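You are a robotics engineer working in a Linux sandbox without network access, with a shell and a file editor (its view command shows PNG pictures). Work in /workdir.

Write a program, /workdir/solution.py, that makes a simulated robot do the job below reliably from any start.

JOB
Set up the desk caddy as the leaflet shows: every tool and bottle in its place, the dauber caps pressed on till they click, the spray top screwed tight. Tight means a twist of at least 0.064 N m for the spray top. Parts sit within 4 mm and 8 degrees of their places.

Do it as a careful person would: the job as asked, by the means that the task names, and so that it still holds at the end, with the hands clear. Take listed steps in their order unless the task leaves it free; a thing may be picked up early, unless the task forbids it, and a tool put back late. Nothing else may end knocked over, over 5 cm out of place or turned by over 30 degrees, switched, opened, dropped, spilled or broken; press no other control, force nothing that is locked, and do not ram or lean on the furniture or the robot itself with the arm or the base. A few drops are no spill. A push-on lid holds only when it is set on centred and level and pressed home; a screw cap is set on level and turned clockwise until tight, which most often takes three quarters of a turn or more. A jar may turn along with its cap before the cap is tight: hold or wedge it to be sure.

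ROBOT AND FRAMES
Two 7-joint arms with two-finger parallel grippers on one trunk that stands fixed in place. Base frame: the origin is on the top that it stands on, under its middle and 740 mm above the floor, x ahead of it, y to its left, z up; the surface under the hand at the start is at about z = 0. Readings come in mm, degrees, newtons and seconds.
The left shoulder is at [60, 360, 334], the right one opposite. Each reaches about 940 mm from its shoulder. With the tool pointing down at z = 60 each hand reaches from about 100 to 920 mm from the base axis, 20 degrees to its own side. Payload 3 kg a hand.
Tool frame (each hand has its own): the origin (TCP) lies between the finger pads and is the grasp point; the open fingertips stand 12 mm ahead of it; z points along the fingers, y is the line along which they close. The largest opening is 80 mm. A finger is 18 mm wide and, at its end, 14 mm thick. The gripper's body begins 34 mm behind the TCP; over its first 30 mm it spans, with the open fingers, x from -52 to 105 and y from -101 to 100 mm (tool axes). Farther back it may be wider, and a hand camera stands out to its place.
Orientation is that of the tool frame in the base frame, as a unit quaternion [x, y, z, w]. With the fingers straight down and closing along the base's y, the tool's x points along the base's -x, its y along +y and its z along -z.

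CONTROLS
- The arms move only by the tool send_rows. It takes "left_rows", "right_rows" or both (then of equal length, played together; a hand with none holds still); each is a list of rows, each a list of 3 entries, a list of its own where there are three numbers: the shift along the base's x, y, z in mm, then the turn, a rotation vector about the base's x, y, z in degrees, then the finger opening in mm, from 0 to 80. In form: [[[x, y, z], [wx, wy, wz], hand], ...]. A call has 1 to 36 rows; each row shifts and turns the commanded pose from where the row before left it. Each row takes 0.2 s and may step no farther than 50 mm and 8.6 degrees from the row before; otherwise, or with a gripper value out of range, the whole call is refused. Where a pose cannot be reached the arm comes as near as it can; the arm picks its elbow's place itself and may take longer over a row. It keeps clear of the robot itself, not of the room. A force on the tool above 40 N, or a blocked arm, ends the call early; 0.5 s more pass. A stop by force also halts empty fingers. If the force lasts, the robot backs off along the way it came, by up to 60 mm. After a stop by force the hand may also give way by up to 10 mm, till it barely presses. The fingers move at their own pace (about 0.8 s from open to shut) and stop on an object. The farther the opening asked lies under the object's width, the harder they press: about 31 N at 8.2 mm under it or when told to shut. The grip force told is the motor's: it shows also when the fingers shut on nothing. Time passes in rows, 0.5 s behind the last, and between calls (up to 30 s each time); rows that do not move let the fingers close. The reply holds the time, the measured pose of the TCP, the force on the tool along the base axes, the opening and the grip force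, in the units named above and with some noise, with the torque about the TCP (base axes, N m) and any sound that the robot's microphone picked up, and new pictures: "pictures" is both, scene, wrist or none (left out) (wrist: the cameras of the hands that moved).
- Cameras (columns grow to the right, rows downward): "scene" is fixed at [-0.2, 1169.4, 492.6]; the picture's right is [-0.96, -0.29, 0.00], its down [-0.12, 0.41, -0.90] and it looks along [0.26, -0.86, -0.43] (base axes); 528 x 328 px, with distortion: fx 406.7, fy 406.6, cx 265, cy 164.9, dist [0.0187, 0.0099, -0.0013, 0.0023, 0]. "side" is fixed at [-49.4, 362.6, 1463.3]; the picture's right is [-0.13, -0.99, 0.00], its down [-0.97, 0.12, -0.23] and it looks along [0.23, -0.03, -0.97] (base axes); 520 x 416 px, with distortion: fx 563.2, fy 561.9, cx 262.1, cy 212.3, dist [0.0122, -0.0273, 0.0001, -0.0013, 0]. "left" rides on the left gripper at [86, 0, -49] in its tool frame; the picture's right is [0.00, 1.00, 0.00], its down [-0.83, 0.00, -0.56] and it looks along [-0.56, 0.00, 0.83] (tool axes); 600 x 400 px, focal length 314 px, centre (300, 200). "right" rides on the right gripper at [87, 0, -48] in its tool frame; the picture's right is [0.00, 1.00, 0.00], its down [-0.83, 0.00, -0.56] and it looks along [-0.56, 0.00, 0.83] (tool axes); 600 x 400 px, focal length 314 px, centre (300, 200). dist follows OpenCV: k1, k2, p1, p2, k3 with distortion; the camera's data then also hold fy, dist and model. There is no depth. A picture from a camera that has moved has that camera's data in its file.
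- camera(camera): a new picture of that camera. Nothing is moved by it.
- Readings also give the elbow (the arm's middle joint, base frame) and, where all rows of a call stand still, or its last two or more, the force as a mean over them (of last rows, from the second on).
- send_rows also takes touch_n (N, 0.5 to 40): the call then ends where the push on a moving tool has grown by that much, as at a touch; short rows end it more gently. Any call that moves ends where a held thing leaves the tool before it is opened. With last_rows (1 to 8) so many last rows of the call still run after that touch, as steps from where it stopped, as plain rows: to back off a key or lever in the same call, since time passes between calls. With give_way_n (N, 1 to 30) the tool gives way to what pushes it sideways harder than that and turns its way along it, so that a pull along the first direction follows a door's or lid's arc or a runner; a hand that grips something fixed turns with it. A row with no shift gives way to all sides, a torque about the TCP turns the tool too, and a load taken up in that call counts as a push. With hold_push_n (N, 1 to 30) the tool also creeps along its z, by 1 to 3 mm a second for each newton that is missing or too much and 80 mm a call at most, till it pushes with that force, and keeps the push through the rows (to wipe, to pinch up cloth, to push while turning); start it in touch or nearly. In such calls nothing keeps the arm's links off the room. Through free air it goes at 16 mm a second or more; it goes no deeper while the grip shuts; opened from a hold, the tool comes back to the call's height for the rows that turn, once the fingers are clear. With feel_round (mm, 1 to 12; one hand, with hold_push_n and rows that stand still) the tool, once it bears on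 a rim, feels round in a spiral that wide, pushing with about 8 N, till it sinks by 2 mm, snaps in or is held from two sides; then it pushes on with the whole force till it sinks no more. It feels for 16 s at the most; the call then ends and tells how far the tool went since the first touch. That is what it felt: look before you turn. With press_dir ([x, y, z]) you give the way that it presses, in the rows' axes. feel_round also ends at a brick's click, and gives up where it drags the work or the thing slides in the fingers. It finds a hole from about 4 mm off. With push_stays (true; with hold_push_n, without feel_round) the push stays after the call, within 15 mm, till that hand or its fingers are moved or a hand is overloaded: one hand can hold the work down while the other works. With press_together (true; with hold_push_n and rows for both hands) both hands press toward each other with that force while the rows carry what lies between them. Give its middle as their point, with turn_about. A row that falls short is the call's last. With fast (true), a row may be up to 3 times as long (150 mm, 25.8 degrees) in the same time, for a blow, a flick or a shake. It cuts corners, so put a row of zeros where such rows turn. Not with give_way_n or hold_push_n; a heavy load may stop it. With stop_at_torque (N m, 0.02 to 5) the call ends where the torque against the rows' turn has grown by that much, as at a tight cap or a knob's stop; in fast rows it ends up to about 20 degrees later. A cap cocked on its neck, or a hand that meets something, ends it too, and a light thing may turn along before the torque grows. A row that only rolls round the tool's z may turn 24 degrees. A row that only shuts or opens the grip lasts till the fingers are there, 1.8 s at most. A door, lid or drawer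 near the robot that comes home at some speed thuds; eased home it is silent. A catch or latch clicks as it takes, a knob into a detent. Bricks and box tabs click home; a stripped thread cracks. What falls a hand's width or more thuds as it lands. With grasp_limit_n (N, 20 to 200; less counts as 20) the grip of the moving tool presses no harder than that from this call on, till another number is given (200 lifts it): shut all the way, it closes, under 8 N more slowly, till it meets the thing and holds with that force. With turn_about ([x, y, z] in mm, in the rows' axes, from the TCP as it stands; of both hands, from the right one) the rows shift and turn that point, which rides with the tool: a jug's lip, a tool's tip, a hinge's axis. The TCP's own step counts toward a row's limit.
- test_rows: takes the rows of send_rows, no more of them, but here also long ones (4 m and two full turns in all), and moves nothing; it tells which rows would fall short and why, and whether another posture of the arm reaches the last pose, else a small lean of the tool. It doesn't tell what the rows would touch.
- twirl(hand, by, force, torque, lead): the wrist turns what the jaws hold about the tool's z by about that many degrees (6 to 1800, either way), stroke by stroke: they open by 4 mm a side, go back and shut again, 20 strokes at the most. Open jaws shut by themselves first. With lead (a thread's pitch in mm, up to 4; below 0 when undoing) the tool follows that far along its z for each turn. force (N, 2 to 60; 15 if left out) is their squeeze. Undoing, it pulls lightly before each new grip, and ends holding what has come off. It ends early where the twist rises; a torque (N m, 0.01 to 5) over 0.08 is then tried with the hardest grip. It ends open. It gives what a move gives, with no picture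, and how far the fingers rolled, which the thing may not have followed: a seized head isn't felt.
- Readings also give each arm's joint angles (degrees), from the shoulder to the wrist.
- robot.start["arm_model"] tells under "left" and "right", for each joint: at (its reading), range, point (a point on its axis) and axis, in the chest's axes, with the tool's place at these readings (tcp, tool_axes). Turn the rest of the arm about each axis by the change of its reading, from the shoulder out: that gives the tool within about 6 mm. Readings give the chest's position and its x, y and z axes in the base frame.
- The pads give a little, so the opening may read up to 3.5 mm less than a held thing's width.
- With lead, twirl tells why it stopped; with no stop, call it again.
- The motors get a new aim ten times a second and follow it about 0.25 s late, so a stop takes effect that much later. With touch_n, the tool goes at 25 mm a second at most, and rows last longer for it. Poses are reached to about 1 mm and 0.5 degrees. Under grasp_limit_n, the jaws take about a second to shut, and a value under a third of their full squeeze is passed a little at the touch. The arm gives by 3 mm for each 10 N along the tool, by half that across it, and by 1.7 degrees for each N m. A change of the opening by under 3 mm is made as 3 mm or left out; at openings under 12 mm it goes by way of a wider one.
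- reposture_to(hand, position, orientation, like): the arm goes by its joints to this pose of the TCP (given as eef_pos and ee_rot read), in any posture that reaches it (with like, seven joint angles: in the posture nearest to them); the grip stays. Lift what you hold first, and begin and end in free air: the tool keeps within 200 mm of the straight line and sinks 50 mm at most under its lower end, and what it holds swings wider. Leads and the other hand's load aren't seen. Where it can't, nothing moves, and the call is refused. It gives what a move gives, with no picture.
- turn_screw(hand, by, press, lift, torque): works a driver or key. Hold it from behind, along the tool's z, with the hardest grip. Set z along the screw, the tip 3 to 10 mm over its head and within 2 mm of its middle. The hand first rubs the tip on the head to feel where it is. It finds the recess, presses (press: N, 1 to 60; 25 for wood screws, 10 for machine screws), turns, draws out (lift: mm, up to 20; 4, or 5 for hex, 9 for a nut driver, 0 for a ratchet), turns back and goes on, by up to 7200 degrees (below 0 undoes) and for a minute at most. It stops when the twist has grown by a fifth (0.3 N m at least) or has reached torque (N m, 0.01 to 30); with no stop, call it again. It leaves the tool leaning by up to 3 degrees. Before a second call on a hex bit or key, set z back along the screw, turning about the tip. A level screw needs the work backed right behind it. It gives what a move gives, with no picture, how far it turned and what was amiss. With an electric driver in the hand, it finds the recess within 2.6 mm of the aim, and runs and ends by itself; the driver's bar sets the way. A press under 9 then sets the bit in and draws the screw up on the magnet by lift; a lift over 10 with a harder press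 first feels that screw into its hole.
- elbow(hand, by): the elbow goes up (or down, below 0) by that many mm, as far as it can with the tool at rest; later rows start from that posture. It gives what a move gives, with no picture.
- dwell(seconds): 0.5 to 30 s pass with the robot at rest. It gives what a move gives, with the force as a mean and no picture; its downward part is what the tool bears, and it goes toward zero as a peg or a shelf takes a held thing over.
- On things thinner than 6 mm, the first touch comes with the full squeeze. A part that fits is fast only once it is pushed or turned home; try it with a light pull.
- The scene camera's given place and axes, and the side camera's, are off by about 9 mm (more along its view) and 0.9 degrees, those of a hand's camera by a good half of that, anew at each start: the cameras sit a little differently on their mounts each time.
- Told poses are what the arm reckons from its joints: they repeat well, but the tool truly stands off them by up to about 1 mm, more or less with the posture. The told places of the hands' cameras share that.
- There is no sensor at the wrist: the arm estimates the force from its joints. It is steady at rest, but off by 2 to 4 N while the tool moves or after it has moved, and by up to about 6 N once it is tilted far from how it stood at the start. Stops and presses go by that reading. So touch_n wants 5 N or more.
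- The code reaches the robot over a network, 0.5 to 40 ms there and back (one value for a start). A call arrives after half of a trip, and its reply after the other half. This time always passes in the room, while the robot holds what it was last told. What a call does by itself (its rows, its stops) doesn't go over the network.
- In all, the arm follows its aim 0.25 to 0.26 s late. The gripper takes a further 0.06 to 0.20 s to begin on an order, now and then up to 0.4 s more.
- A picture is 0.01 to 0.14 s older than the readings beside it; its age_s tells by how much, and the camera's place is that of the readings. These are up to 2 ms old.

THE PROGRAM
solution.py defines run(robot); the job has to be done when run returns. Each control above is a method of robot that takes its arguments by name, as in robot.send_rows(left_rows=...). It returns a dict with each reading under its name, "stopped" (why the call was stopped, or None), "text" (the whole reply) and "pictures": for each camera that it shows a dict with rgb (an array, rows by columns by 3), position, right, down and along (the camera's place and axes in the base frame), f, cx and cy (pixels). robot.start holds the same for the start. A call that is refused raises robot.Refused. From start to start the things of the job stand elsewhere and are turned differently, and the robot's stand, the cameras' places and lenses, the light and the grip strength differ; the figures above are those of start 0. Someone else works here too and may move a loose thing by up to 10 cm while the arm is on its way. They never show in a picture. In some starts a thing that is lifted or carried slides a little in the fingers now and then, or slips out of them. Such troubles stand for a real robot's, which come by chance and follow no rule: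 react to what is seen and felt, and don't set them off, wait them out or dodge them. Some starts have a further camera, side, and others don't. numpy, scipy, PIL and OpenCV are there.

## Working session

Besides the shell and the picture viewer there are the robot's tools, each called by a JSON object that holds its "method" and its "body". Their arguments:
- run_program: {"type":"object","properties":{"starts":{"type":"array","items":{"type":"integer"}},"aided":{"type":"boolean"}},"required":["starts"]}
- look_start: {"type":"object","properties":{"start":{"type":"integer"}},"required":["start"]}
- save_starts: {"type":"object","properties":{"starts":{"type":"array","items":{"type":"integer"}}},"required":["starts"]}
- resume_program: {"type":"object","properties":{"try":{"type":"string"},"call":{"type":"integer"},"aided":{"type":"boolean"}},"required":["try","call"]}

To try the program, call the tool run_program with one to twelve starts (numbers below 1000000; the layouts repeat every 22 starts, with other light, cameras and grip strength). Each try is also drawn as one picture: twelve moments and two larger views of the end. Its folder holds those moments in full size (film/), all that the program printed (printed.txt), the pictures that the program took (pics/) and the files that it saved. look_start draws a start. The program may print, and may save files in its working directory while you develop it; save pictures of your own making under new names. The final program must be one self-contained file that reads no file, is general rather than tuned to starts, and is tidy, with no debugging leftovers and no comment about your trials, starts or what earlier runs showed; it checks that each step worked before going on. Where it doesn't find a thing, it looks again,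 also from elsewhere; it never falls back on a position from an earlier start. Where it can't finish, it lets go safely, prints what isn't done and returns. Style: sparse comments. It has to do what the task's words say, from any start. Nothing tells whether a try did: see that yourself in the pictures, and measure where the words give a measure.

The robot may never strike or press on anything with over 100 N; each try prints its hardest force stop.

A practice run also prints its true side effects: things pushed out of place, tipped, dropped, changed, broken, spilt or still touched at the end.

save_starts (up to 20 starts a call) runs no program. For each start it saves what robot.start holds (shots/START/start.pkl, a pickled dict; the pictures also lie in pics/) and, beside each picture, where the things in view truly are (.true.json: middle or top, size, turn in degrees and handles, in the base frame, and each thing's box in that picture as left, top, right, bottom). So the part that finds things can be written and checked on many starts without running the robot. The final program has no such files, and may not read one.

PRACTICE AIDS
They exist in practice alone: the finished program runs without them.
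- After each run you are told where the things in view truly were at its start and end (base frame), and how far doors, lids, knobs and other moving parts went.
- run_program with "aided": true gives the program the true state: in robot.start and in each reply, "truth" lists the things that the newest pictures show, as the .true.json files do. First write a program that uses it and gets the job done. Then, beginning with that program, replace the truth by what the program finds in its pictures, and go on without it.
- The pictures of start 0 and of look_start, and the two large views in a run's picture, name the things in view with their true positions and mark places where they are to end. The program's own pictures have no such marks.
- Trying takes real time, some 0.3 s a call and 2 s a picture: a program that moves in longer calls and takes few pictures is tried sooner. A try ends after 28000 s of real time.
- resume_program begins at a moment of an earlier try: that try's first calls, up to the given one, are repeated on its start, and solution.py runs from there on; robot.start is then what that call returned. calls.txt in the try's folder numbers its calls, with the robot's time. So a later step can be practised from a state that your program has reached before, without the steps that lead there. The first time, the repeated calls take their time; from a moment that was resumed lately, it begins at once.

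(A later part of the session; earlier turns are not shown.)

View /workdir/view/a.png

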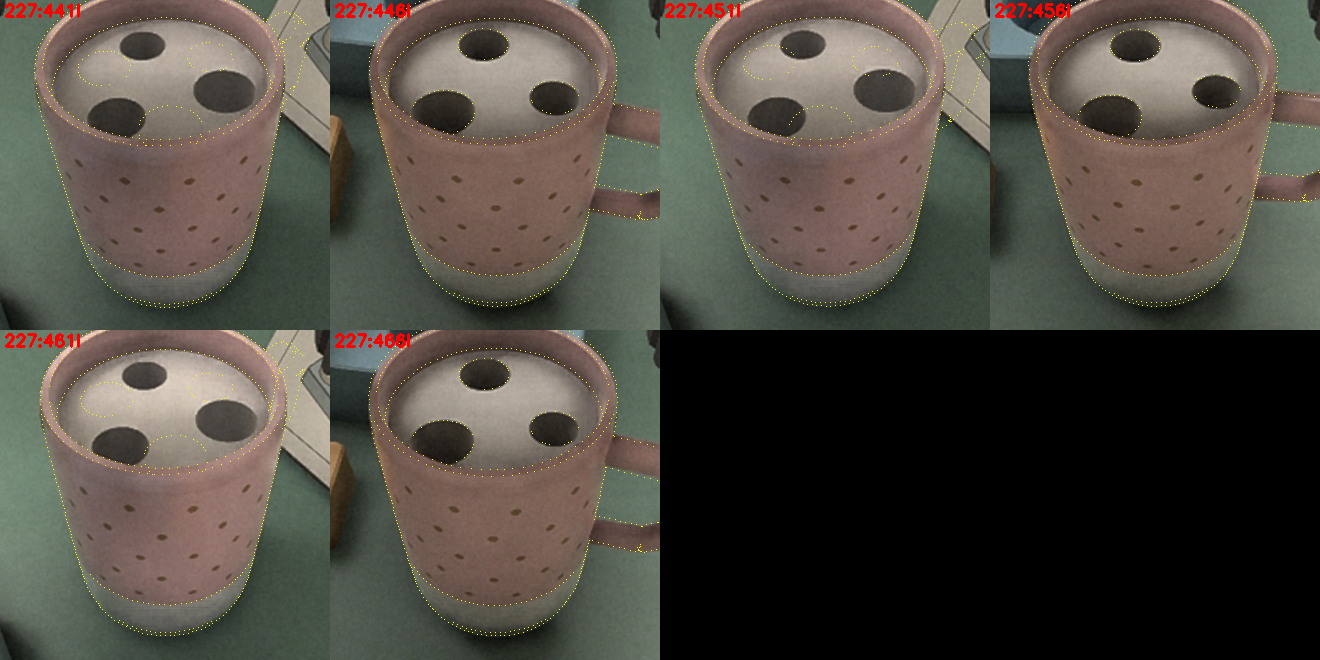

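```bash
cd /workdir && wc -l src/*.py && cat src/10_kin.py src/20_shapes.py
```

```text
   207 src/10_kin.py
   266 src/20_shapes.py
   313 src/30_vision.py
   193 src/40_world.py
   223 src/50_arm.py
   476 src/60_plan.py
    39 src/70_pilot.py
   217 src/75_lookout.py
   346 src/80_job.py
  2280 total
import copy
from collections import namedtuple
from contextlib import suppress
from functools import cache
from itertools import combinations, islice, pairwise, product

import cv2
import numpy as np
from scipy import ndimage
from scipy.spatial.transform import Rotation

HANDS = ("left", "right")
UP = np.array([0.0, 0.0, 1.0])
DOWN = np.diag([-1.0, 1.0, -1.0])


# ---------------------------------------------------------------- geometry

def turn(axis, degrees):
    """Rotation about a unit axis; degrees may be an array."""
    k = np.cross(np.eye(3), np.asarray(axis, float))
    a = np.radians(degrees)[..., None, None]
    return np.eye(3) + np.sin(a) * k + (1 - np.cos(a)) * (k @ k)


def rx(degrees):
    return turn((1, 0, 0), degrees)


def ry(degrees):
    return turn((0, 1, 0), degrees)


def rz(degrees):
    return turn((0, 0, 1), degrees)


def rotvec(R):
    return Rotation.from_matrix(R).as_rotvec(degrees=True)


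def rotmat(v):
    return Rotation.from_rotvec(v, degrees=True).as_matrix()


def norm(v):
    return np.linalg.norm(v, axis=-1)


def unit(v):
    return v / np.maximum(norm(v), 1e-9)[..., None]


def aligned(a, b):
    """The smallest rotation that turns one direction into another."""
    return Rotation.align_vectors([b], [a])[0].as_matrix()


def wrap(degrees):
    return (degrees + 180) % 360 - 180


def heading(v):
    return np.degrees(np.arctan2(v[1], v[0]))


class Pose:
    def __init__(self, p=(0, 0, 0), R=np.eye(3)):
        self.p, self.R = np.array(p, float), np.array(R, float)

    def __matmul__(self, other):
        return Pose(self.p + self.R @ other.p, self.R @ other.R)

    def __call__(self, points):
        return np.asarray(points, float) @ self.R.T + self.p

    def inv(self):
        return Pose(-self.p @ self.R, self.R.T)

    def shifted(self, by):
        return Pose(self.p + by, self.R)

    def raised(self, by):
        return self.shifted(UP * by)

    def at_height(self, z):
        return self.raised(z - self.p[2])

    def nudged(self, x):
        """Shifted by x[:3] and turned by x[3:], both in its own axes."""
        return self @ Pose(x[:3], rotmat(x[3:6]))

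    def towards(self, other, share):
        return Pose(self.p + share * (other.p - self.p), rotmat(share * rotvec(other.R @ self.R.T)) @ self.R)

    def tilt(self):
        return np.degrees(np.arccos(np.clip(self.R[2, 2], -1, 1)))


def flat_pose(x, y, z=0.0, yaw=0.0):
    return Pose((x, y, z), rz(yaw))


def tool_axes(yaw, lean=0.0):
    """Fingers down, camera looking towards yaw; a positive lean moves the wrist that way."""
    return rz(yaw) @ ry(lean) @ DOWN


def twist(R):
    """The part of a rotation that goes about z, in degrees."""
    return np.degrees(np.arctan2(R[..., 1, 0] - R[..., 0, 1], R[..., 0, 0] + R[..., 1, 1]))


def steps_between(a, b, mm=45.0, degrees=8.0):
    return max(1, int(np.ceil(max(norm(b.p - a.p) / mm, norm(rotvec(b.R @ a.R.T)) / degrees))))


# ---------------------------------------------------------------- arm model

# link, centre with all joints at zero (from the shoulder), radius
LINK_BALLS = np.array([
    (0, 0, 0, -290, 85), (0, -85, 0, -290, 85), (0, 0, 0, -210, 65), (1, 0, 0, -140, 62),
    (1, 0, -35, -70, 62), (1, 0, -68, 0, 65), (2, 0, 68, 0, 65), (2, 0, 35, 70, 62), (2, 0, 0, 140, 60),
    (3, 0, 0, 215, 58), (3, 40, 30, 275, 56), (3, 82, 55, 316, 58), (4, 82, -55, 316, 58),
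    (4, 35, -30, 365, 56), (4, 0, 0, 420, 58), (5, 0, 0, 475, 56), (5, 0, 50, 535, 42), (5, 0, 80, 590, 34),
    (5, 0, 85, 645, 36), (5, 0, 78, 700, 52), (6, 0, 0, 700, 54), (6, -50, 0, 690, 48), (6, -88, 0, 680, 48),
    (7, -88, 0, 745, 46), (7, -88, 0, 780, 46)], float)
# centre in the tool's frame, radius
HAND_BALLS = np.array([(0, 0, -10, 28), (0, 70, -70, 40), (0, -70, -70, 40), (0, 25, -70, 40), (0, -25, -70, 40),
                       (90, 0, -66, 28), (50, 0, -80, 24), (-35, 0, -64, 24)], float)
BALL_LINKS = np.r_[LINK_BALLS[:, 0], [7] * len(HAND_BALLS)].astype(int)
BALL_RADII = np.r_[LINK_BALLS[:, 4], HAND_BALLS[:, 3]]
IN_HAND = np.arange(len(BALL_RADII)) >= len(LINK_BALLS)
# first guesses for a posture: the elbow's swivel and the forearm's roll
SEEDS = [(0, 0), (55, -70), (-55, 70), (55, 140), (-55, -140), (90, 0), (-90, 0), (90, -140), (-90, 140)]


class Chain:
    """Kinematics of one arm; every method takes a batch of postures."""

    def __init__(self, model, chest):
        point, axis = np.array(model["point"], float), unit(np.array(model["axis"], float))
        tcp = np.array(model["tcp"], float)
        for j, angle in enumerate(model["at"]):
            R, c = turn(axis[j], -angle), point[j].copy()
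            point[j:], axis[j:], tcp = (point[j:] - c) @ R.T + c, axis[j:] @ R.T, R @ (tcp - c) + c
        self.point, self.axis, self.tcp = point + chest, np.round(axis), tcp + chest
        self.low, self.high = np.array(model["range"], float).T
        self.shoulder = self.point[0]
        self.centres = np.vstack([LINK_BALLS[:, 1:4] + self.shoulder, HAND_BALLS[:, :3] + self.tcp])

    def links(self, q):
        R, t = [np.tile(np.eye(3), (len(q), 1, 1))], [np.zeros((len(q), 3))]
        for j in range(7):
            pivot = R[-1] @ self.point[j] + t[-1]
            R.append(R[-1] @ turn(self.axis[j], q[:, j]))
            t.append(pivot - R[-1] @ self.point[j])
        return np.stack(R, 1), np.stack(t, 1)

    def tool(self, q):
        R, t = self.links(q)
        return R[:, 7] @ self.tcp + t[:, 7], R[:, 7]

    def balls(self, q):
        R, t = self.links(q)
        return (R[:, BALL_LINKS] @ self.centres[..., None])[..., 0] + t[:, BALL_LINKS]

    def solve(self, q, p, R, rounds):
        """Least-motion steps to the poses, as the robot's own controller makes them."""
        for _ in range(rounds):
            Rs, ts = self.links(q)
            tcp = Rs[:, 7] @ self.tcp + ts[:, 7]
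            axes = np.einsum("nkij,kj->nki", Rs[:, :7], self.axis)
            pivots = np.einsum("nkij,kj->nki", Rs[:, :7], self.point) + ts[:, :7]
            J = np.concatenate([np.cross(axes, tcp[:, None] - pivots) / 1000, axes], 2)
            miss = np.c_[(p - tcp) / 1000, np.radians(rotvec(R @ Rs[:, 7].transpose(0, 2, 1)))]
            gain = np.linalg.solve(J.transpose(0, 2, 1) @ J + 2e-4 * np.eye(6), miss[..., None])
            step = np.degrees(J @ gain)[..., 0]
            q = np.clip(q + step / np.maximum(1, abs(step).max(1) / 20)[:, None], self.low, self.high)
        tcp, axes = self.tool(q)
        return q, (norm(p - tcp) < 1.5) & (norm(rotvec(R @ axes.transpose(0, 2, 1))) < 0.7)

    def postures(self, p, R):
        """Several postures for each pose, shaped (poses, seeds, 7), and which of them reach it."""
        swivel, flip = np.tile(SEEDS, (len(p), 1)).T
        p, R, sense = np.repeat(p, len(SEEDS), 0), np.repeat(R, len(SEEDS), 0), self.axis[0, 2]
        wrist = p - 150 * R[:, :, 2] - self.shoulder
        bearing = np.degrees(np.arctan2(wrist[:, 1], wrist[:, 0]))
        far, flipped = np.clip((norm(wrist) - 300) / 500, 0, 1), flip != 0
        q = np.c_[sense * bearing - 0.8 * swivel, -15 + 70 * far + 25 * flipped, swivel, 160 - 100 * far - 8 * flipped,
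                  flip, (35 + 35 * far) * ~flipped, 0 * far]
        roll = sense * twist(self.tool(q)[1].transpose(0, 2, 1) @ R)
        middle = (self.low[6] + self.high[6]) / 2
        q[:, 6] = middle + wrap(roll - middle)
        q, ok = self.solve(q, p, R, 16)
        return q.reshape(-1, len(SEEDS), 7), ok.reshape(-1, len(SEEDS))

    def hops(self, a, b):
        """The way by the joints from a to b, cut at (pose, posture) into pieces that keep near a straight line."""
        q = np.linspace(a, b, 9)
        p, R = self.tool(q)
        if norm(p - np.linspace(p[0], p[-1], 9)).max() < 170 and p[:, 2].min() > p[[0, -1], 2].min() - 35:
            return [(Pose(p[-1], R[-1]), b)]
        return self.hops(a, q[4]) + self.hops(q[4], b)

    def slack(self, q):
        return np.minimum(q - self.low, self.high - q).min(-1)
# ---------------------------------------------------------------- shapes

# mean, then the lower triangle of the spread, of (log red/green, log blue/green, log brightness) over the table's
COLOURS = {
    "table": (0.00, 0.00, -0.10, 0.028, 0.008, 0.021, 0.018, 0.038, 0.280),
    "blue": (0.03, 0.16, 0.37, 0.030, -0.002, 0.023, 0.039, 0.015, 0.224),
    "shade": (-0.02, 0.19, -0.26, 0.084, -0.028, 0.026, 0.288, -0.040, 0.314),
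    "wood": (0.37, -0.21, 0.04, 0.051, -0.047, 0.050, 0.026, 0.173, 0.338),
    "white": (0.19, 0.12, 0.58, 0.024, 0.003, 0.025, 0.040, 0.047, 0.125),
    "black": (0.16, 0.07, -1.11, 0.076, 0.015, 0.052, -0.012, 0.041, 0.462),
    "teal": (-0.48, 0.08, -0.50, 0.262, 0.008, 0.044, 0.157, 0.045, 0.221),
    "pink": (0.64, 0.22, -0.18, 0.102, 0.023, 0.038, -0.012, 0.037, 0.228),
    "navy": (0.07, 0.69, -1.03, 0.126, 0.043, 0.211, 0.194, -0.102, 0.257),
    "lilac": (0.31, 0.35, -0.01, 0.051, 0.049, 0.070, -0.008, -0.240, 0.316),
    "slate": (0.16, 0.30, -0.35, 0.057, 0.011, 0.026, 0.008, 0.056, 0.163),
    "red": (0.55, 0.09, 0.03, 0.266, 0.023, 0.028, -0.206, 0.075, 0.245),
    "pale": (0.26, 0.05, -0.03, 0.042, -0.004, 0.036, 0.017, -0.010, 0.231),
    "rose": (0.34, 0.08, 0.16, 0.042, 0.004, 0.027, -0.024, 0.096, 0.209),
    "steel": (0.21, 0.03, 0.25, 0.044, -0.009, 0.040, 0.028, 0.180, 0.210),
    "cream": (0.25, -0.16, 0.48, 0.055, -0.040, 0.039, -0.040, 0.011, 0.157),
    "mint": (-0.22, -0.05, 0.12, 0.064, 0.014, 0.025, 0.036, 0.116, 0.166),
    "denim": (0.07, 0.28, -0.17, 0.042, -0.029, 0.046, -0.006, 0.073, 0.219),
    "card": (0.21, 0.05, 0.23, 0.035, -0.003, 0.033, 0.022, -0.003, 0.249),
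    "ply": (0.32, -0.14, 0.35, 0.040, -0.036, 0.039, -0.021, 0.060, 0.185),
    "frost": (0.15, 0.10, 0.14, 0.039, 0.019, 0.028, 0.093, 0.073, 0.140),
    "tan": (0.16, -0.06, -0.54, 0.083, -0.018, 0.038, -0.049, 0.144, 0.262),
    "mirror": (0.02, -0.02, -0.28, 0.052, 0.008, 0.054, 0.053, 0.095, 0.140),
    "hair": (0.16, 0.06, -0.97, 0.105, 0.036, 0.033, -0.322, 0.076, 0.531),
    "chrome": (0.20, 0.01, -0.00, 0.056, -0.036, 0.062, 0.027, 0.102, 0.255),
    "ivory": (0.21, -0.01, 0.49, 0.042, -0.038, 0.047, -0.035, 0.102, 0.213),
    "glaze": (0.17, 0.07, -0.12, 0.098, 0.019, 0.049, 0.063, 0.020, 0.280),
    "bore": (0.23, 0.05, -0.25, 0.026, -0.001, 0.024, -0.049, 0.210, 0.322),
}
COLOUR = {name: k for k, name in enumerate([*COLOURS, "any"])}
RAGGED = [COLOUR[name] for name in ("red", "hair")]


def spread_along(counts):
    """Owner of each of sum(counts) samples, and its share of the way along that owner."""
    owner = np.repeat(np.arange(len(counts)), counts)
    return owner, (np.arange(len(owner)) - np.repeat(np.cumsum(counts) - counts, counts) + 0.5) / counts[owner]


class Part:
    """A solid swept along its z from rows of (half width, height, colour from there on); round if it has no depth."""

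    def __init__(self, rows, depth=None, corner=0.3, at=Pose(), hollow=False, rim=None):
        self.half, self.z = np.array([row[:2] for row in rows], float).T
        self.depth, self.at, self.hollow = depth, at, hollow
        if not hollow:
            rows = [(0, rows[0][1], rows[0][2]), *rows, (0, rows[-1][1], rows[-1][2])]
        else:
            rows = [(0, rows[0][1], rows[0][2]), *rows, (rows[-1][0] + 0.2, *rows[-1][1:])]
        half, z = np.array([row[:2] for row in rows], float).T[..., None]
        if depth is None:
            a = np.radians(np.arange(0, 360, 9))
            x, y, facing = half * np.cos(a), half * np.sin(a), a + np.radians(4.5)
        else:
            arc = np.linspace(0, 90, 6) if corner > 1 else np.array([45.0])
            a = np.radians(np.concatenate([arc + quarter for quarter in (0, 90, 180, 270)]))
            side = np.repeat([(1, 1), (-1, 1), (-1, -1), (1, -1)], len(arc), 0).T
            r = np.minimum(half, corner if corner > 1 else 0)
            x, y = side[0] * (half - r) + r * np.cos(a), side[1] * (depth - r) + r * np.sin(a)
            facing = a + (np.roll(a, -1) - a) % (2 * np.pi) / 2
        corners = np.dstack([x, y, z + 0 * x])
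        out = np.c_[np.cos(facing), np.sin(facing), 0 * facing]
        rise, flare = np.diff(z, axis=0), (np.diff(corners, axis=0) * out).sum(2)
        flare = np.where(rise == 0, np.diff(half, axis=0), flare)
        normals = unit(out * rise[..., None] - UP * flare[..., None]) * (-1 if hollow else 1)
        self.corners, self.normals = at(corners), normals @ at.R.T
        self.colours = np.array([COLOUR[row[2]] for row in rows[:-1]])[:, None] + np.zeros(len(facing), int)
        if rim:
            self.colours[abs(normals[..., 1]) < 0.9] = COLOUR[rim]

    def placed(self, pose):
        part = copy.copy(self)
        part.at, part.corners, part.normals = pose @ self.at, pose(self.corners), self.normals @ pose.R.T
        return part

    def holds(self, points, margin=0.0):
        x, y, z = np.moveaxis(self.at.inv()(points), -1, 0)
        half = np.interp(z, self.z, self.half) + margin
        across = np.hypot(x, y) < half if self.depth is None else (abs(x) < half) & (abs(y) < self.depth + margin)
        return across & (z > self.z[0] - margin) & (z < self.z[-1] + margin + 1.1 * self.hollow)

    def faces(self, step):
        """Points over the surface, with normals, colours and the area that each stands for."""
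        after = np.roll(self.corners, -1, 1)
        a, b, c, d = (v.reshape(-1, 3) for v in (self.corners[:-1], after[:-1], self.corners[1:], after[1:]))
        wide = np.maximum(1, np.ceil(np.maximum(norm(b - a), norm(d - c)) / step)).astype(int)
        tall = np.maximum(1, np.ceil(np.maximum(norm(c - a), norm(d - b)) / step)).astype(int)
        quad, u = spread_along(wide)
        low, high = (a[quad] + u[:, None] * (b - a)[quad]), (c[quad] + u[:, None] * (d - c)[quad])
        strip, v = spread_along(tall[quad])
        quad = quad[strip]
        area = norm(np.cross(d - a, c - b)) / (2 * wide * tall)
        return (low[strip] + v[:, None] * (high - low)[strip], self.normals.reshape(-1, 3)[quad],
                self.colours.ravel()[quad], area[quad])

    def edges(self, step, rng):
        """Points along the mesh's edges, with their direction and the normals and colours on both sides."""
        V, N, C = self.corners, self.normals, self.colours
        middle = (V[:-1] + V[1:] + np.roll(V[:-1] + V[1:], -1, 1)) / 4
        rings = V[1:-1], np.roll(V, -1, 1)[1:-1], N[:-1], N[1:], middle[1:] - middle[:-1]
        seams = V[:-1], V[1:], np.roll(N, 1, 1), N, middle - np.roll(middle, 1, 1)
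        a, b, n1, n2, across = (np.vstack([p.reshape(-1, 3), q.reshape(-1, 3)]) for p, q in zip(rings, seams))
        c1, c2 = np.r_[C[:-1].ravel(), C.ravel()], np.r_[C[1:].ravel(), C.ravel()]
        bulging = ((n2 - n1) * across).sum(1) > 1e-6
        k, share = spread_along((norm(b - a) / step + rng.random(len(a))).astype(int) * (bulging | (c1 != c2)))
        return a[k] + share[:, None] * (b - a)[k], unit(b - a)[k], n1[k], n2[k], c1[k], c2[k], bulging[k]


def hole(x, y, rows, **shape):
    return Part(rows, at=Pose((x, y, 0)), hollow=True, **shape)


def block(half_x, half_y, low, high, colour, x=0.0, y=0.0, **shape):
    return Part([(half_x, low, colour), (half_x, high, colour)], half_y, at=Pose((x, y, 0)), **shape)


class Shape:
    """A thing's form and colours. rests: the tilts about its x at which it can stand or lie."""

    def __init__(self, *parts, rests=(0,), order=0, grain=None):
        rng = np.random.default_rng(0)
        self.parts, self.rests, self.order = parts, rests, order
        self.corners = np.vstack([part.corners.reshape(-1, 3) for part in parts])
        self.size = np.ptp(self.corners, axis=0)
        self.grain = grain or float(np.clip(np.sort(self.size)[1] / 5, 3, 14))
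        self.height = self.corners[:, 2].max()
        self.centre = UP * self.height / 2
        self.reach = norm(self.corners - self.centre).max()
        P, N, C, area = (np.concatenate(v) for v in zip(*(part.faces(1.6) for part in parts)))
        bare = ~self.holds(P + 0.3 * N) & self.holds(P - 0.3 * N, 0.2)
        self.points = P[bare]
        k = rng.choice(len(P), 400, p=area * bare / (area * bare).sum())
        self.skin = P[k], N[k], C[k]
        self.colour = np.bincount(C[k], 1.05 + N[k, 2]).argmax()
        step = np.clip(self.reach / 40, 1.5, 5)
        edges = [np.concatenate(v) for v in zip(*(part.edges(step, rng) for part in parts))]
        P, _, n1, n2, c1, c2, bulging = edges
        out = unit(n1 + n2)
        bare = ~self.holds(P + 0.6 * out) & self.holds(P - 0.6 * out, 0.3)
        self.edges = [v[bare & ~np.isin(c1, RAGGED) & ~np.isin(c2, RAGGED)] for v in edges]
        halo = P + out * np.clip(self.reach / 15, 3, 8)
        share = bare * bulging * ~self.holds(halo, 2) * (0.3 + norm(n1 - n2))
        k = rng.choice(len(P), 400, p=share / share.sum())
        self.halo = halo[k], n1[k], n2[k], c1[k]

    def holds(self, points, margin=0.0):
        solid = np.any([part.holds(points, margin) for part in self.parts if not part.hollow], 0)
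        return solid & ~np.any([part.holds(points, -margin) for part in self.parts if part.hollow], 0)

    def resting(self, tilt, floor=0.0):
        """Its pose at that tilt on a level floor, with its centre over the origin."""
        R = rx(tilt)
        return Pose((*-(R @ self.centre)[:2], floor - (self.corners @ R[2]).min()), R)


def dauber_shape(body):
    return Shape(Part([(15, 0, "glaze"), (17, 2, "glaze"), (17, 8, body), (17, 53.6, "glaze"), (17, 57, body),
                       (17, 63, body), (13.2, 65, body), (13.2, 71.5, body), (12, 72, "slate"), (11.5, 74, "slate"),
                       (8.4, 78, "slate")]), rests=(0, 90))


def rod(start, end, radius, colour):
    along = np.subtract(end, start)
    return Part([(radius, 0, colour), (radius, norm(along), colour)], at=Pose(start, aligned(UP, unit(along))))


def well(x, y, radius):
    return hole(x, y, [(radius, FLOOR, "shade"), (radius, 29, "blue")])


def slot(x, y, half_x, half_y):
    return hole(x, y, [(half_x, FLOOR, "shade"), (half_x, 29, "blue")], depth=half_y)


# The leaflet's plan of the caddy: x runs towards the bottles, y to the back.
FLOOR = 6.0
WELLS = {"black dauber": (16, 42, 17.9), "teal dauber": (66, 42, 17.9), "pink dauber": (116, 42, 17.9),
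         "spritz bottle": (16, -40, 17.9), "mister": (66, -40, 11.9), "scrubber": (116, -40, 16.4),
         "dome brush": (-108, -43, 20), "cup": (-91, 36, 30)}
SLOTS = {"divider": (-20, 0, 1.7, 55.4), "ruler": (-52, -60, 11.4, 1.8), "creaser": (-52, -24, 9.3, 2.8)}
CUP_HOLES = {"glue pen": (7.55, -13.05, 6.4), "detail brush": (-15.05, 0, 5.6), "mop brush": (7.55, 13.05, 7.1)}
HANDLE = Shape(*(rod(a, b, 3.6, "rose") for a, b in pairwise(
    [(-28, 0, 67), (-43, 0, 67), (-49, 0, 61), (-49, 0, 44), (-43, 0, 38), (-28, 0, 37)])))

SHAPES = {
    "caddy": Shape(block(145.9, 77.9, 0, 29.7, "blue", corner=8),
                   *(well(*w) for w in WELLS.values()), *(slot(*s) for s in SLOTS.values()), order=1),
    "leaflet": Shape(Part([(210, 0, "any"), (210, 300, "any")], 1), rests=(-30,), order=1),
    "pedestal": Shape(Part([(72, 0, "white"), (70, 100, "white"), (60, 145, "white"), (62, 400, "white")]),
                      block(80, 94, 0, 22, "white", -75), block(75, 72, 0, 100, "white", -75)),
    "mast": Shape(Part([(50, 0, "black"), (50, 50, "black"), (40, 50, "black"), (40, 90, "black")]),
                  block(68, 27, 88, 107, "black", 3), rod((-20, 0, 100), (-190, 0, 800), 24, "black")),
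    "holder": Shape(block(68.5, 19.5, 0, 20, "wood", corner=4), order=2),
    "rack": Shape(*(block(108, 5, 0, 14, "wood", y=y) for y in (-45, 45)),
                  *(block(5, 45, 0, 6, "wood", x=x) for x in (-93, 93)),
                  *(block(2, 6, 14, 20, "wood", x + dx, y) for x in (-88, 0, 90) for dx in (-12, 12) for y in (-45, 45)),
                  order=2),
    "divider": Shape(Part([(54.8, 0, "card"), (54.8, 25, "card"), (69, 25, "card"), (72, 27, "card"), (72, 70, "card"),
                           (69, 77, "card"), (62, 80, "card")], 1.5, rim="ply"), rests=(0, 90), order=2),
    "black dauber": dauber_shape("black"),
    "teal dauber": dauber_shape("teal"),
    "pink dauber": dauber_shape("pink"),
    "cap": Shape(Part([(16, 0, "frost"), (16.1, 17.6, "white"), (14.2, 19, "white")]), rests=(0, 90)),
    "spritz bottle": Shape(Part([(14.8, 0, "navy"), (16.8, 2, "navy"), (16.8, 54, "navy"), (15.2, 60.8, "navy"),
                                 (7.2, 67, "navy"), (7.1, 78.7, "navy")]), rests=(0, 90)),
    "mister": Shape(Part([(9.3, 0, "glaze"), (11, 2, "glaze"), (11, 8, "lilac"), (11, 56, "glaze"), (11, 61, "lilac"),
                          (11, 79, "lilac"), (8.3, 82, "lilac")]), rests=(0, 90)),
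    "scrubber": Shape(Part([(13.8, 0, "pale"), (15.6, 2, "pale"), (15.6, 43, "red"), (17, 52, "red"), (15, 59, "red"),
                            (8, 62, "red")]), rests=(0, 90)),
    "spray top": Shape(Part([(11.2, 0, "black"), (11.2, 14.6, "black"), (9.5, 16, "black"), (7.3, 16, "black"),
                             (6.7, 33, "black"), (5.5, 34, "black")]), rests=(105, 0)),
    "dome brush": Shape(Part([(17.8, 0, "tan"), (18, 23, "mirror"), (22.3, 23, "mirror"), (26.1, 29, "mirror"),
                              (25.3, 40, "steel"), (22.8, 46, "steel"), (17, 52, "steel"), (9, 56, "steel"),
                              (2, 57, "steel")]), rests=(0, 72)),
    "cup": Shape(Part([(26, 0, "rose"), (28.5, 3, "rose"), (29.3, 7.5, "glaze"), (29.4, 26.7, "rose"),
                       (28.7, 70, "rose"), (27.5, 78.3, "rose")]),
                 hole(0, 0, [(25.7, 70, "white"), (25.8, 70, "rose"), (25.8, 78.2, "rose")]),
                 *(hole(x, y, [(r, 6, "bore"), (r, 70, "white")]) for x, y, r in CUP_HOLES.values()),
                 *HANDLE.parts, rests=(0, 90, -90), order=1),
    "glue pen": Shape(Part([(3, 0, "mint"), (5.6, 3, "mint"), (5.6, 86, "white"), (5.6, 120, "white"),
                            (4, 122, "white")]), rests=(90,)),
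    "detail brush": Shape(Part([(3, 0, "denim"), (4.8, 3, "denim"), (4.6, 110, "chrome"), (3.5, 130, "hair"),
                                (1, 145, "hair")]), rests=(90,)),
    "mop brush": Shape(Part([(4, 0, "black"), (6, 3, "black"), (6, 112.7, "chrome"), (6.5, 130, "hair"), (11.5, 150, "hair"),
                             (8, 164, "hair")]), rests=(90,)),
    "ruler": Shape(Part([(9, 0, "cream"), (11, 2, "cream"), (11, 148, "cream"), (9, 150, "cream")], 1.5),
                   rests=(90,), order=2),
    "creaser": Shape(Part([(7, 0, "ivory"), (9, 2, "ivory"), (9, 100, "ivory"), (6, 116, "ivory"), (1, 130, "ivory")], 2.5),
                     rests=(90,), order=2),
}

# How things lie on their stands before the job.
STANDS = {
    "rack": {name: Pose((x, -65, z), rx(-90)) for name, x, z in (
        ("mop brush", 91, 20), ("ruler", 46, 15.5), ("glue pen", 1, 19.6), ("creaser", -42, 16.5),
        ("detail brush", -87, 18.8))},
    "holder": {"divider": Pose((0, 0, 4))},
}
LOADED = {stand: Shape(*SHAPES[stand].parts, *(part.placed(pose) for name, pose in load.items()
                                               for part in SHAPES[name].parts), order=1, grain=6)
          for stand, load in STANDS.items()}

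# Where everything belongs, in the leaflet's order, and how deep it goes in there.
Seat = namedtuple("Seat", "host place depth")
DAUBERS = ("black dauber", "teal dauber", "pink dauber")
CAPS = ("first cap", "second cap", "third cap")


def in_caddy(*names):
    return {name: Seat("caddy", flat_pose(*{**WELLS, **SLOTS}[name][:2], FLOOR, 90 * (name == "divider")), 24)
            for name in names}


SEATS = {
    **in_caddy("divider", *DAUBERS),
    **{cap: Seat(dauber, Pose((0, 0, 65.5)), 13) for cap, dauber in zip(CAPS, DAUBERS)},
    **in_caddy("spritz bottle", "mister", "scrubber"),
    "spray top": Seat("spritz bottle", Pose((0, 0, 73.5)), 6),
    **in_caddy("dome brush", "cup"),
    **{name: Seat("cup", Pose((x, y, 6)), 72) for name, (x, y, _) in CUP_HOLES.items()},
    **in_caddy("creaser", "ruler"),
}
```

```bash
cd /workdir && cat src/30_vision.py
```

```text
# ---------------------------------------------------------------- vision

TABLE_RGB = np.array([111.0, 136.0, 120.0])
LEVELS = 40
BLIND = LEVELS ** 3
DICE = np.random.default_rng(1)
# the ends of edges of an open finger's dark pad, and the way to their lighter side
PAD_EDGES = np.array([[(9, 49.3, -3), (9, 49.3, 7), (0, 1, 0)], [(7, 48.6, -5), (-6, 48.6, -5), (0, 1, 0)],
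                      [(9, 42.5, 10), (9, 47.5, 10), (0, 0, 1)]])


def tints(rgb):
    level = np.log((rgb + 8) / (TABLE_RGB + 8))
    return np.stack([level[..., 0] - level[..., 1], level[..., 2] - level[..., 1], level.mean(-1)], -1)


def colour_table(leeway):
    """For each quantised colour, how much more it looks like each of COLOURS than like the table or anything."""
    steps = 400 * ((np.arange(LEVELS) + 0.5) / LEVELS) ** 2
    seen = tints(np.stack(np.meshgrid(steps, steps, steps, indexing="ij"), -1).reshape(-1, 3))
    like = []
    for model in COLOURS.values():
        spread = np.zeros((3, 3))
        spread[np.tril_indices(3)] = model[3:]
        spread = np.linalg.cholesky(spread @ spread.T + np.diag(leeway) ** 2 * bool(like))
        off = np.linalg.solve(spread, (seen - model[:3]).T)
        like.append((1 + (off ** 2).sum(0) / 8) ** -5.5 / np.linalg.det(spread))
    like = np.array(like).T
    odds = like / (like + like[:, :1] * (np.arange(len(COLOURS)) > 0) + 12)
    odds[:, 0] = like[:, 0] / (like[:, 0] + 12)
    odds = np.c_[odds, 1 - odds[:, 0]]
    return np.vstack([odds, 0 * odds[:1]]).astype(np.float32)


LIKENESS, LENIENT = colour_table((0, 0, 0)), colour_table((0.03, 0.03, 0.25))


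class Camera:
    def __init__(self):
        self.error, self.doubt, self.tables = Pose(), (4, 4, 10, 0.5, 0.5, 0.5), []

    def balance(self, rgb):
        """Evens out cast and exposure by the desk's green. The first pictures settle the cast."""
        pixels = cv2.resize(rgb, None, fx=0.2, fy=0.2, interpolation=cv2.INTER_AREA).reshape(-1, 3).astype(float)
        settled = len(self.tables) >= 6
        tint, table = tints(pixels), np.median(self.tables, 0) if settled else TABLE_RGB
        for within in (0.045,) if settled else (0.14, 0.07, 0.05):
            green = (norm(tint[:, :2] - tints(table)[:2]) < within) & (abs(tint[:, 2]) < 0.9)
            if green.mean() > 0.04:
                seen = np.percentile(pixels[green], 60, axis=0)
                table = table * seen.sum() / table.sum() if settled else seen
        if not settled:
            self.tables.append(table)
        return rgb * (TABLE_RGB / table).astype(np.float32)


class View:
    def __init__(self, picture, camera, screens=()):
        rgb, self.camera = np.ascontiguousarray(picture["rgb"]), camera
        self.f, self.middle = picture["f"], np.array([picture["cx"], picture["cy"]]) - 0.5
        if "dist" in picture:
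            K = np.array([[self.f, 0, self.middle[0]], [0, picture["fy"], self.middle[1]], [0, 0, 1]])
            rgb = cv2.undistort(rgb, K, np.asarray(picture["dist"], float))
        axes = np.array([picture["right"], picture["down"], picture["along"]], float).T
        self.told = Pose(picture["position"], Rotation.from_matrix(axes).as_matrix())
        self.rgb = rgb
        level = np.sqrt(cv2.GaussianBlur(camera.balance(rgb), (0, 0), 0.7) / 400)
        self.code = (np.minimum(level * LEVELS, LEVELS - 1).astype(int) @ [LEVELS ** 2, LEVELS, 1]).astype(np.uint16)
        self.code[[0, -1]] = self.code[:, [0, -1]] = BLIND
        self.code = self.without(*screens).code

    def without(self, *screens, edge=9):
        """The same view, blind wherever one of these clouds of points shows."""
        view = copy.copy(self)
        view.code = self.code.copy()
        for points in screens:
            uv, depth = self.project(points)
            if (depth > 5).any():
                hull = cv2.convexHull(uv[depth > 5].astype(np.int32))
                cv2.fillConvexPoly(view.code, hull, BLIND)
                cv2.polylines(view.code, [hull], True, BLIND, edge)
        return view

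    @property
    def pose(self):
        return self.told @ self.camera.error

    def flatten(self, local):
        depth = local[..., 2]
        return local[..., :2] * (self.f / np.maximum(depth, 1e-3))[..., None] + self.middle, depth

    def project(self, points):
        return self.flatten(self.pose.inv()(points))

    def sample(self, image, uv):
        rows, columns = image.shape
        return image[np.clip(uv[..., 1] + 0.5, 0, rows - 1).astype(int),
                     np.clip(uv[..., 0] + 0.5, 0, columns - 1).astype(int)]

    def codes(self, uv):
        return self.sample(self.code, uv)


def match(shape, p, R, views, count=160):
    """How well poses fit the pictures: the right colours within the outline, and not around it."""
    P, N, C = (v[:count] for v in shape.skin)
    H, n1, n2, tint = (v[:count] for v in shape.halo)
    total, weight = np.zeros(len(p)), np.zeros(len(p))
    for view in views:
        camera = view.pose
        uv, depth = view.project(p + R @ shape.centre)
        slack = shape.reach * view.f / np.maximum(depth, 1)
        k = np.flatnonzero((depth > 10) & (abs(uv - view.middle) < view.middle + slack[:, None]).all(1))
        axes = (R[k].transpose(0, 2, 1) @ camera.R).astype(np.float32)
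        origin = ((p[k] - camera.p) @ camera.R).astype(np.float32)[:, None]
        eye = np.einsum("nji,nj->ni", R[k], camera.p - p[k])
        far = norm(eye - shape.centre)[:, None]

        def share(points, heed, *colours):
            code = view.codes(view.flatten(points.astype(np.float32) @ axes + origin)[0])
            shown, like = heed * (code != BLIND), np.max([LIKENESS[code, c] for c in colours], 0)
            return (like * shown).sum(1) / (shown.sum(1) + 1e-6), shown.sum(1) / (heed.sum(1) + 1e-6)

        inside, shown = share(P, np.maximum(eye @ N.T - (N * P).sum(1), 0) / far, C)
        limb = (eye @ n1.T - (n1 * H).sum(1) + 3) * (eye @ n2.T - (n2 * H).sum(1) + 3) < 0.06 * far ** 2
        around, _ = share(H, limb, tint, shape.colour)
        heed = shown ** 2 * (300 / np.maximum(far[:, 0], 150))
        total[k] += heed * (inside - 0.7 * around)
        weight[k] += heed
    return total / (weight + 0.1)


def shake(pose, frame, x):
    """Copies of a pose, each shifted and turned by a row of x in the axes of frame."""
    turns = frame.R @ rotmat(x[:, 3:]) @ frame.R.T
    return frame.p + x[:, :3] @ frame.R.T + turns @ (pose.p - frame.p), turns @ pose.R


def polish(shape, pose, views, sigma, frame=None, rounds=5, count=120):
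    frame = frame or Pose(pose(shape.centre))
    best, sigma = np.zeros(6), np.asarray(sigma, float)
    for level in 0.62 ** np.arange(rounds):
        x = best + level * sigma * DICE.normal(size=(count, 6)) * (np.arange(count) > 0)[:, None]
        score = match(shape, *shake(pose, frame, x), views)
        score -= 0.004 * ((x / np.maximum(sigma, 1e-6)) ** 2).sum(1)
        best = x[np.argsort(-score)[:3 if level > 0.3 else 8]].mean(0)
    p, R = shake(pose, frame, best[None])
    return Pose(p[0], R[0]), match(shape, p, R, views, 400)[0]


def search(shape, views, low, high, rests, allowed, keep=3):
    """The best allowed places for a shape within a rectangle, as (score, pose); rests are poses over the origin."""
    step = shape.grain
    grid = np.mgrid[low[0]:high[0]:step, low[1]:high[1]:step, 0:1].reshape(3, -1).T
    grid = grid[allowed(grid)]
    P, _, C = shape.skin
    found = []
    for rest in rests:
        anchor = P[norm(P - shape.centre).argmin()] if not shape.holds(shape.centre) else shape.centre
        alike = LIKENESS[:, np.flatnonzero(np.bincount(C) > 20)].max(1)
        codes = np.array([view.codes(view.project(grid + rest(anchor) * UP)[0]) for view in views])
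        evidence = alike[codes].sum(0) / ((codes != BLIND).sum(0) + 0.3)
        cells = np.argsort(-evidence)[:1500]
        cells = grid[cells[evidence[cells] > 0.3]]
        span = norm((rest(shape.corners) - rest(anchor))[:, :2]).max()
        turning = shape.order > 0 or 1 < rest.tilt() < 179
        yaws = np.arange(0, 360, np.clip(np.degrees(2 * step / span), 5, 30)) if turning else np.zeros(1)
        R = np.tile(rz(yaws), (len(cells), 1, 1))
        p = np.repeat(cells, len(yaws), 0) + R @ (rest.p - rest(anchor) * (1, 1, 0))
        R = R @ rest.R
        for count, left in ((30, 4000), (80, 400), (160, 300)):
            if len(p) > left or count == 160:
                score = np.concatenate([match(shape, p[i:i + 8000], R[i:i + 8000], views, count)
                                        for i in range(0, max(len(p), 1), 8000)])
                k = np.argsort(-score)[:left]
                p, R = p[k], R[k]
        sigma = (step, step, 0, 0, 0, np.degrees(1.5 * step / span) * turning)
        for _ in range(keep):
            if len(p):
                pose, score = polish(shape, Pose(p[0], R[0]), views, sigma, rounds=4, count=60)
                if shape.reach > 100 and score > 0.1:
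                    pose, score = polish(shape, pose, views, (10, 10, 0, 0, 0, 1.5), rounds=7, count=250)
                found.append((score, pose))
                other = norm(p + R @ shape.centre - pose(shape.centre)) > 0.6 * np.sort(shape.size)[1] + 5
                other |= turning & ((R * pose.R).sum((1, 2)) < 1.5)
                other[0] = False
                p, R = p[other], R[other]
    return sorted(found, key=lambda f: -f[0])


def outline(shape, pose, view, hidden=None):
    """The edges of a shape that a view shows: points, their outward image normals, and the colours on both sides."""
    P, T, n1, n2, c1, c2, bulging = shape.edges
    ray = unit(pose.inv()(view.pose.p) - P)
    f1, f2 = (n1 * ray).sum(1), (n2 * ray).sum(1)
    limb = bulging & (f1 * f2 < 0)
    crease = (np.minimum(f1, f2) > 0.15) & ((c1 != c2) | ((n1 * n2).sum(1) < 0.6))
    k = np.flatnonzero((limb | crease) & (abs((T * ray).sum(1)) < 0.97))
    path = P[k, None] + ray[k, None] * np.geomspace(1.5, 2 * shape.reach, 14)[:, None]
    k = k[~shape.holds(path, -0.25).any(1)]
    if hidden:
        k = k[~hidden(pose(P[k]), view.pose.p)]
    P, T, ray, n1, n2, limb = P[k], T[k], ray[k], n1[k], n2[k], limb[k]
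    across = unit(np.cross(T, ray))
    away = np.where(limb[:, None], n1 + n2, (n2 - n1) * np.where(bulging[k], 1, -1)[:, None])
    flat = norm(away) < 1e-3
    away[flat] = UP
    across *= np.where((across * away).sum(1) < 0, -1, 1)[:, None]
    first = ~limb | (f1[k] > 0)
    inner = np.where(first, c1[k], c2[k])
    outer = np.where(limb, np.where(first, c2[k], c1[k]), c2[k])
    outer[limb & (outer != COLOUR["shade"])] = -1
    uv = view.project(pose(P))[0]
    along = unit(view.project(pose(P + 0.1 * T))[0] - uv)
    normal = along[:, ::-1] * (-1, 1)
    normal *= np.sign(((view.project(pose(P + 0.1 * across))[0] - uv) * normal).sum(1))[:, None]
    shown = (view.codes(uv + 4 * normal) != BLIND) & (view.codes(uv - 4 * normal) != BLIND)
    return pose(P)[shown], normal[shown], inner[shown], outer[shown]


def find_edges(view, uv, normal, inner, outer, reach):
    """Offset along each normal to the likeliest edge within reach pixels, and its clarity."""
    s = np.arange(-np.ceil(reach) - 3, np.ceil(reach) + 3.1, 0.5)
    line = uv[:, None] + s[:, None] * normal[:, None]
    profile = 0
    for side in (-1.2, 0, 1.2):
        at = (line + side * normal[:, None, ::-1] * (-1, 1)).astype(np.float32)
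        profile = profile + cv2.remap(view.rgb, at[..., 0], at[..., 1], cv2.INTER_LINEAR).astype(np.float32) / 3
    profile = ndimage.gaussian_filter1d(profile, 1.2, axis=1)
    slope = profile[:, 7:-5] - profile[:, 5:-7]
    slope = norm(slope - 0.6 * slope.mean(2, keepdims=True)) / np.sqrt(profile[:, 6:-6].mean(2) + 30)
    code = view.codes(line)
    own = LENIENT[code, inner[:, None]]
    beyond = np.where((outer >= 0)[:, None], LENIENT[code, outer[:, None]], 1 - own)
    clarity = slope / (slope + 0.6) * (0.3 + 0.7 * own[:, 1:-11]) * (0.3 + 0.7 * beyond[:, 11:-1])
    s = s[6:-6]
    peak = np.zeros_like(slope, bool)
    peak[:, 1:-1] = (slope[:, 1:-1] >= slope[:, :-2]) & (slope[:, 1:-1] > slope[:, 2:]) & (slope[:, 1:-1] > 0.2)
    k = np.clip((peak * clarity * np.exp(-0.7 * (s / reach) ** 2)).argmax(1), 1, len(s) - 2)
    i = np.arange(len(k))
    before, top, after = slope[i, k - 1], slope[i, k], slope[i, k + 1]
    return s[k] + 0.25 * (before - after) / np.minimum(before - 2 * top + after, -1e-6), (peak * clarity)[i, k]


def image_pull(view, uv, depth, normal):
    """How many pixels points move along their image normals for each mm along the camera's axes."""
    return np.c_[normal * view.f, -(normal * (uv - view.middle)).sum(1)] / depth[:, None]


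def place_by_fingers(views):
    """Finds a camera's place on the hand from where the open fingers' dark pads meet their light shells."""
    grey = np.median([view.rgb.mean(2) for view in views], 0).astype(np.float32)
    view, s = views[0], np.arange(-30, 30.1, 0.25)
    for _ in range(3):
        A, b = [], []
        for start, end, lighter in (*PAD_EDGES, *PAD_EDGES * (1, -1, 1)):
            uv, depth = view.project(view.tool(np.linspace(start, end, 15)))
            normal = unit(uv[-1] - uv[0])[::-1] * (-1, 1)
            normal *= np.sign(normal @ (view.project(view.tool(start + lighter))[0] - uv[0]))
            shown = uv[:, 1] < len(grey) - 4
            if shown.sum() < 6:
                continue
            uv, depth = uv[shown], depth[shown]
            at = (uv[:, None] + s[:, None] * normal).astype(np.float32)
            profile = cv2.remap(grey, at[..., 0], at[..., 1], cv2.INTER_LINEAR, borderMode=cv2.BORDER_REPLICATE).mean(0)
            slope = ndimage.gaussian_filter1d(profile, 4, order=1)
            weight = np.maximum(slope - 0.7 * slope.max(), 0)
            A.append(image_pull(view, uv, depth, np.tile(normal, (len(uv), 1))).mean(0))
            b.append(weight @ s / (weight.sum() + 1e-9))
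        view.camera.error = view.camera.error @ Pose(-np.linalg.lstsq(A, b, rcond=None)[0])
    view.camera.doubt = (0.02, 0.02, 0.02, 0.5, 0.5, 0.5)


def fit(shape, pose, views, sigma, frame=None, hidden=None, slack=2.5, cameras=()):
    """Pose that lays the shape's edges on those in the pictures, and the share of them that it finds there.

    sigma: how far it may be off, along and about the axes of frame; slack: the first error allowed for, in mm.
    The mounting errors of the given cameras are fitted along with it."""
    frame = frame or Pose(pose(shape.centre))
    local, errors = frame.inv() @ pose, [camera.error for camera in cameras]
    prior = 1 / np.maximum(np.concatenate([sigma, *(camera.doubt for camera in cameras)]), 1e-4) ** 2
    x, support = np.zeros(len(prior)), 0.0
    for level in np.geomspace(slack, 0.4, 3 + int(slack > 1.6) + int(slack > 5)):
        A, b, w, reaches = [], [], [], []
        for view in views:
            P, normal, inner, outer = outline(shape, pose, view, hidden)
            if len(P) < 6:
                continue
            uv, depth = view.project(P)
            reach = max(2.0, level * view.f / np.median(depth) + 1)
            offset, clarity = find_edges(view, uv, normal, inner, outer, reach)
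            g = image_pull(view, uv, depth, normal)
            pull = g @ view.pose.R.T @ frame.R
            rows = [pull, np.radians(np.cross((P - frame.p) @ frame.R - x[:3], pull))]
            for camera in cameras:
                rows += [v * (camera is view.camera) for v in (-g, -np.radians(np.cross(view.pose.inv()(P), g)))]
            A.append(np.hstack(rows))
            b.append(offset)
            w.append(clarity)
            reaches.append(np.full(len(P), reach))
        if not A:
            break
        A, b, w, reaches = (np.concatenate(v) for v in (A, b, w, reaches))
        step = np.zeros(len(x))
        for share in (0.8, 0.5, 0.35, 0.3, 0.3):
            heed = 0.6 * w / (1 + ((b - A @ step) / (share * reaches)) ** 2) ** 2
            step = np.linalg.solve(A.T @ (heed[:, None] * A) + np.diag(prior), A.T @ (heed * b) - prior * x)
        x += step
        pose = frame.nudged(x) @ local
        for k, camera in enumerate(cameras):
            camera.error = errors[k].nudged(x[6 + 6 * k:])
        support = np.mean((abs(b - A @ step) < 1.2) & (w > 0.08))
    return pose, support
```

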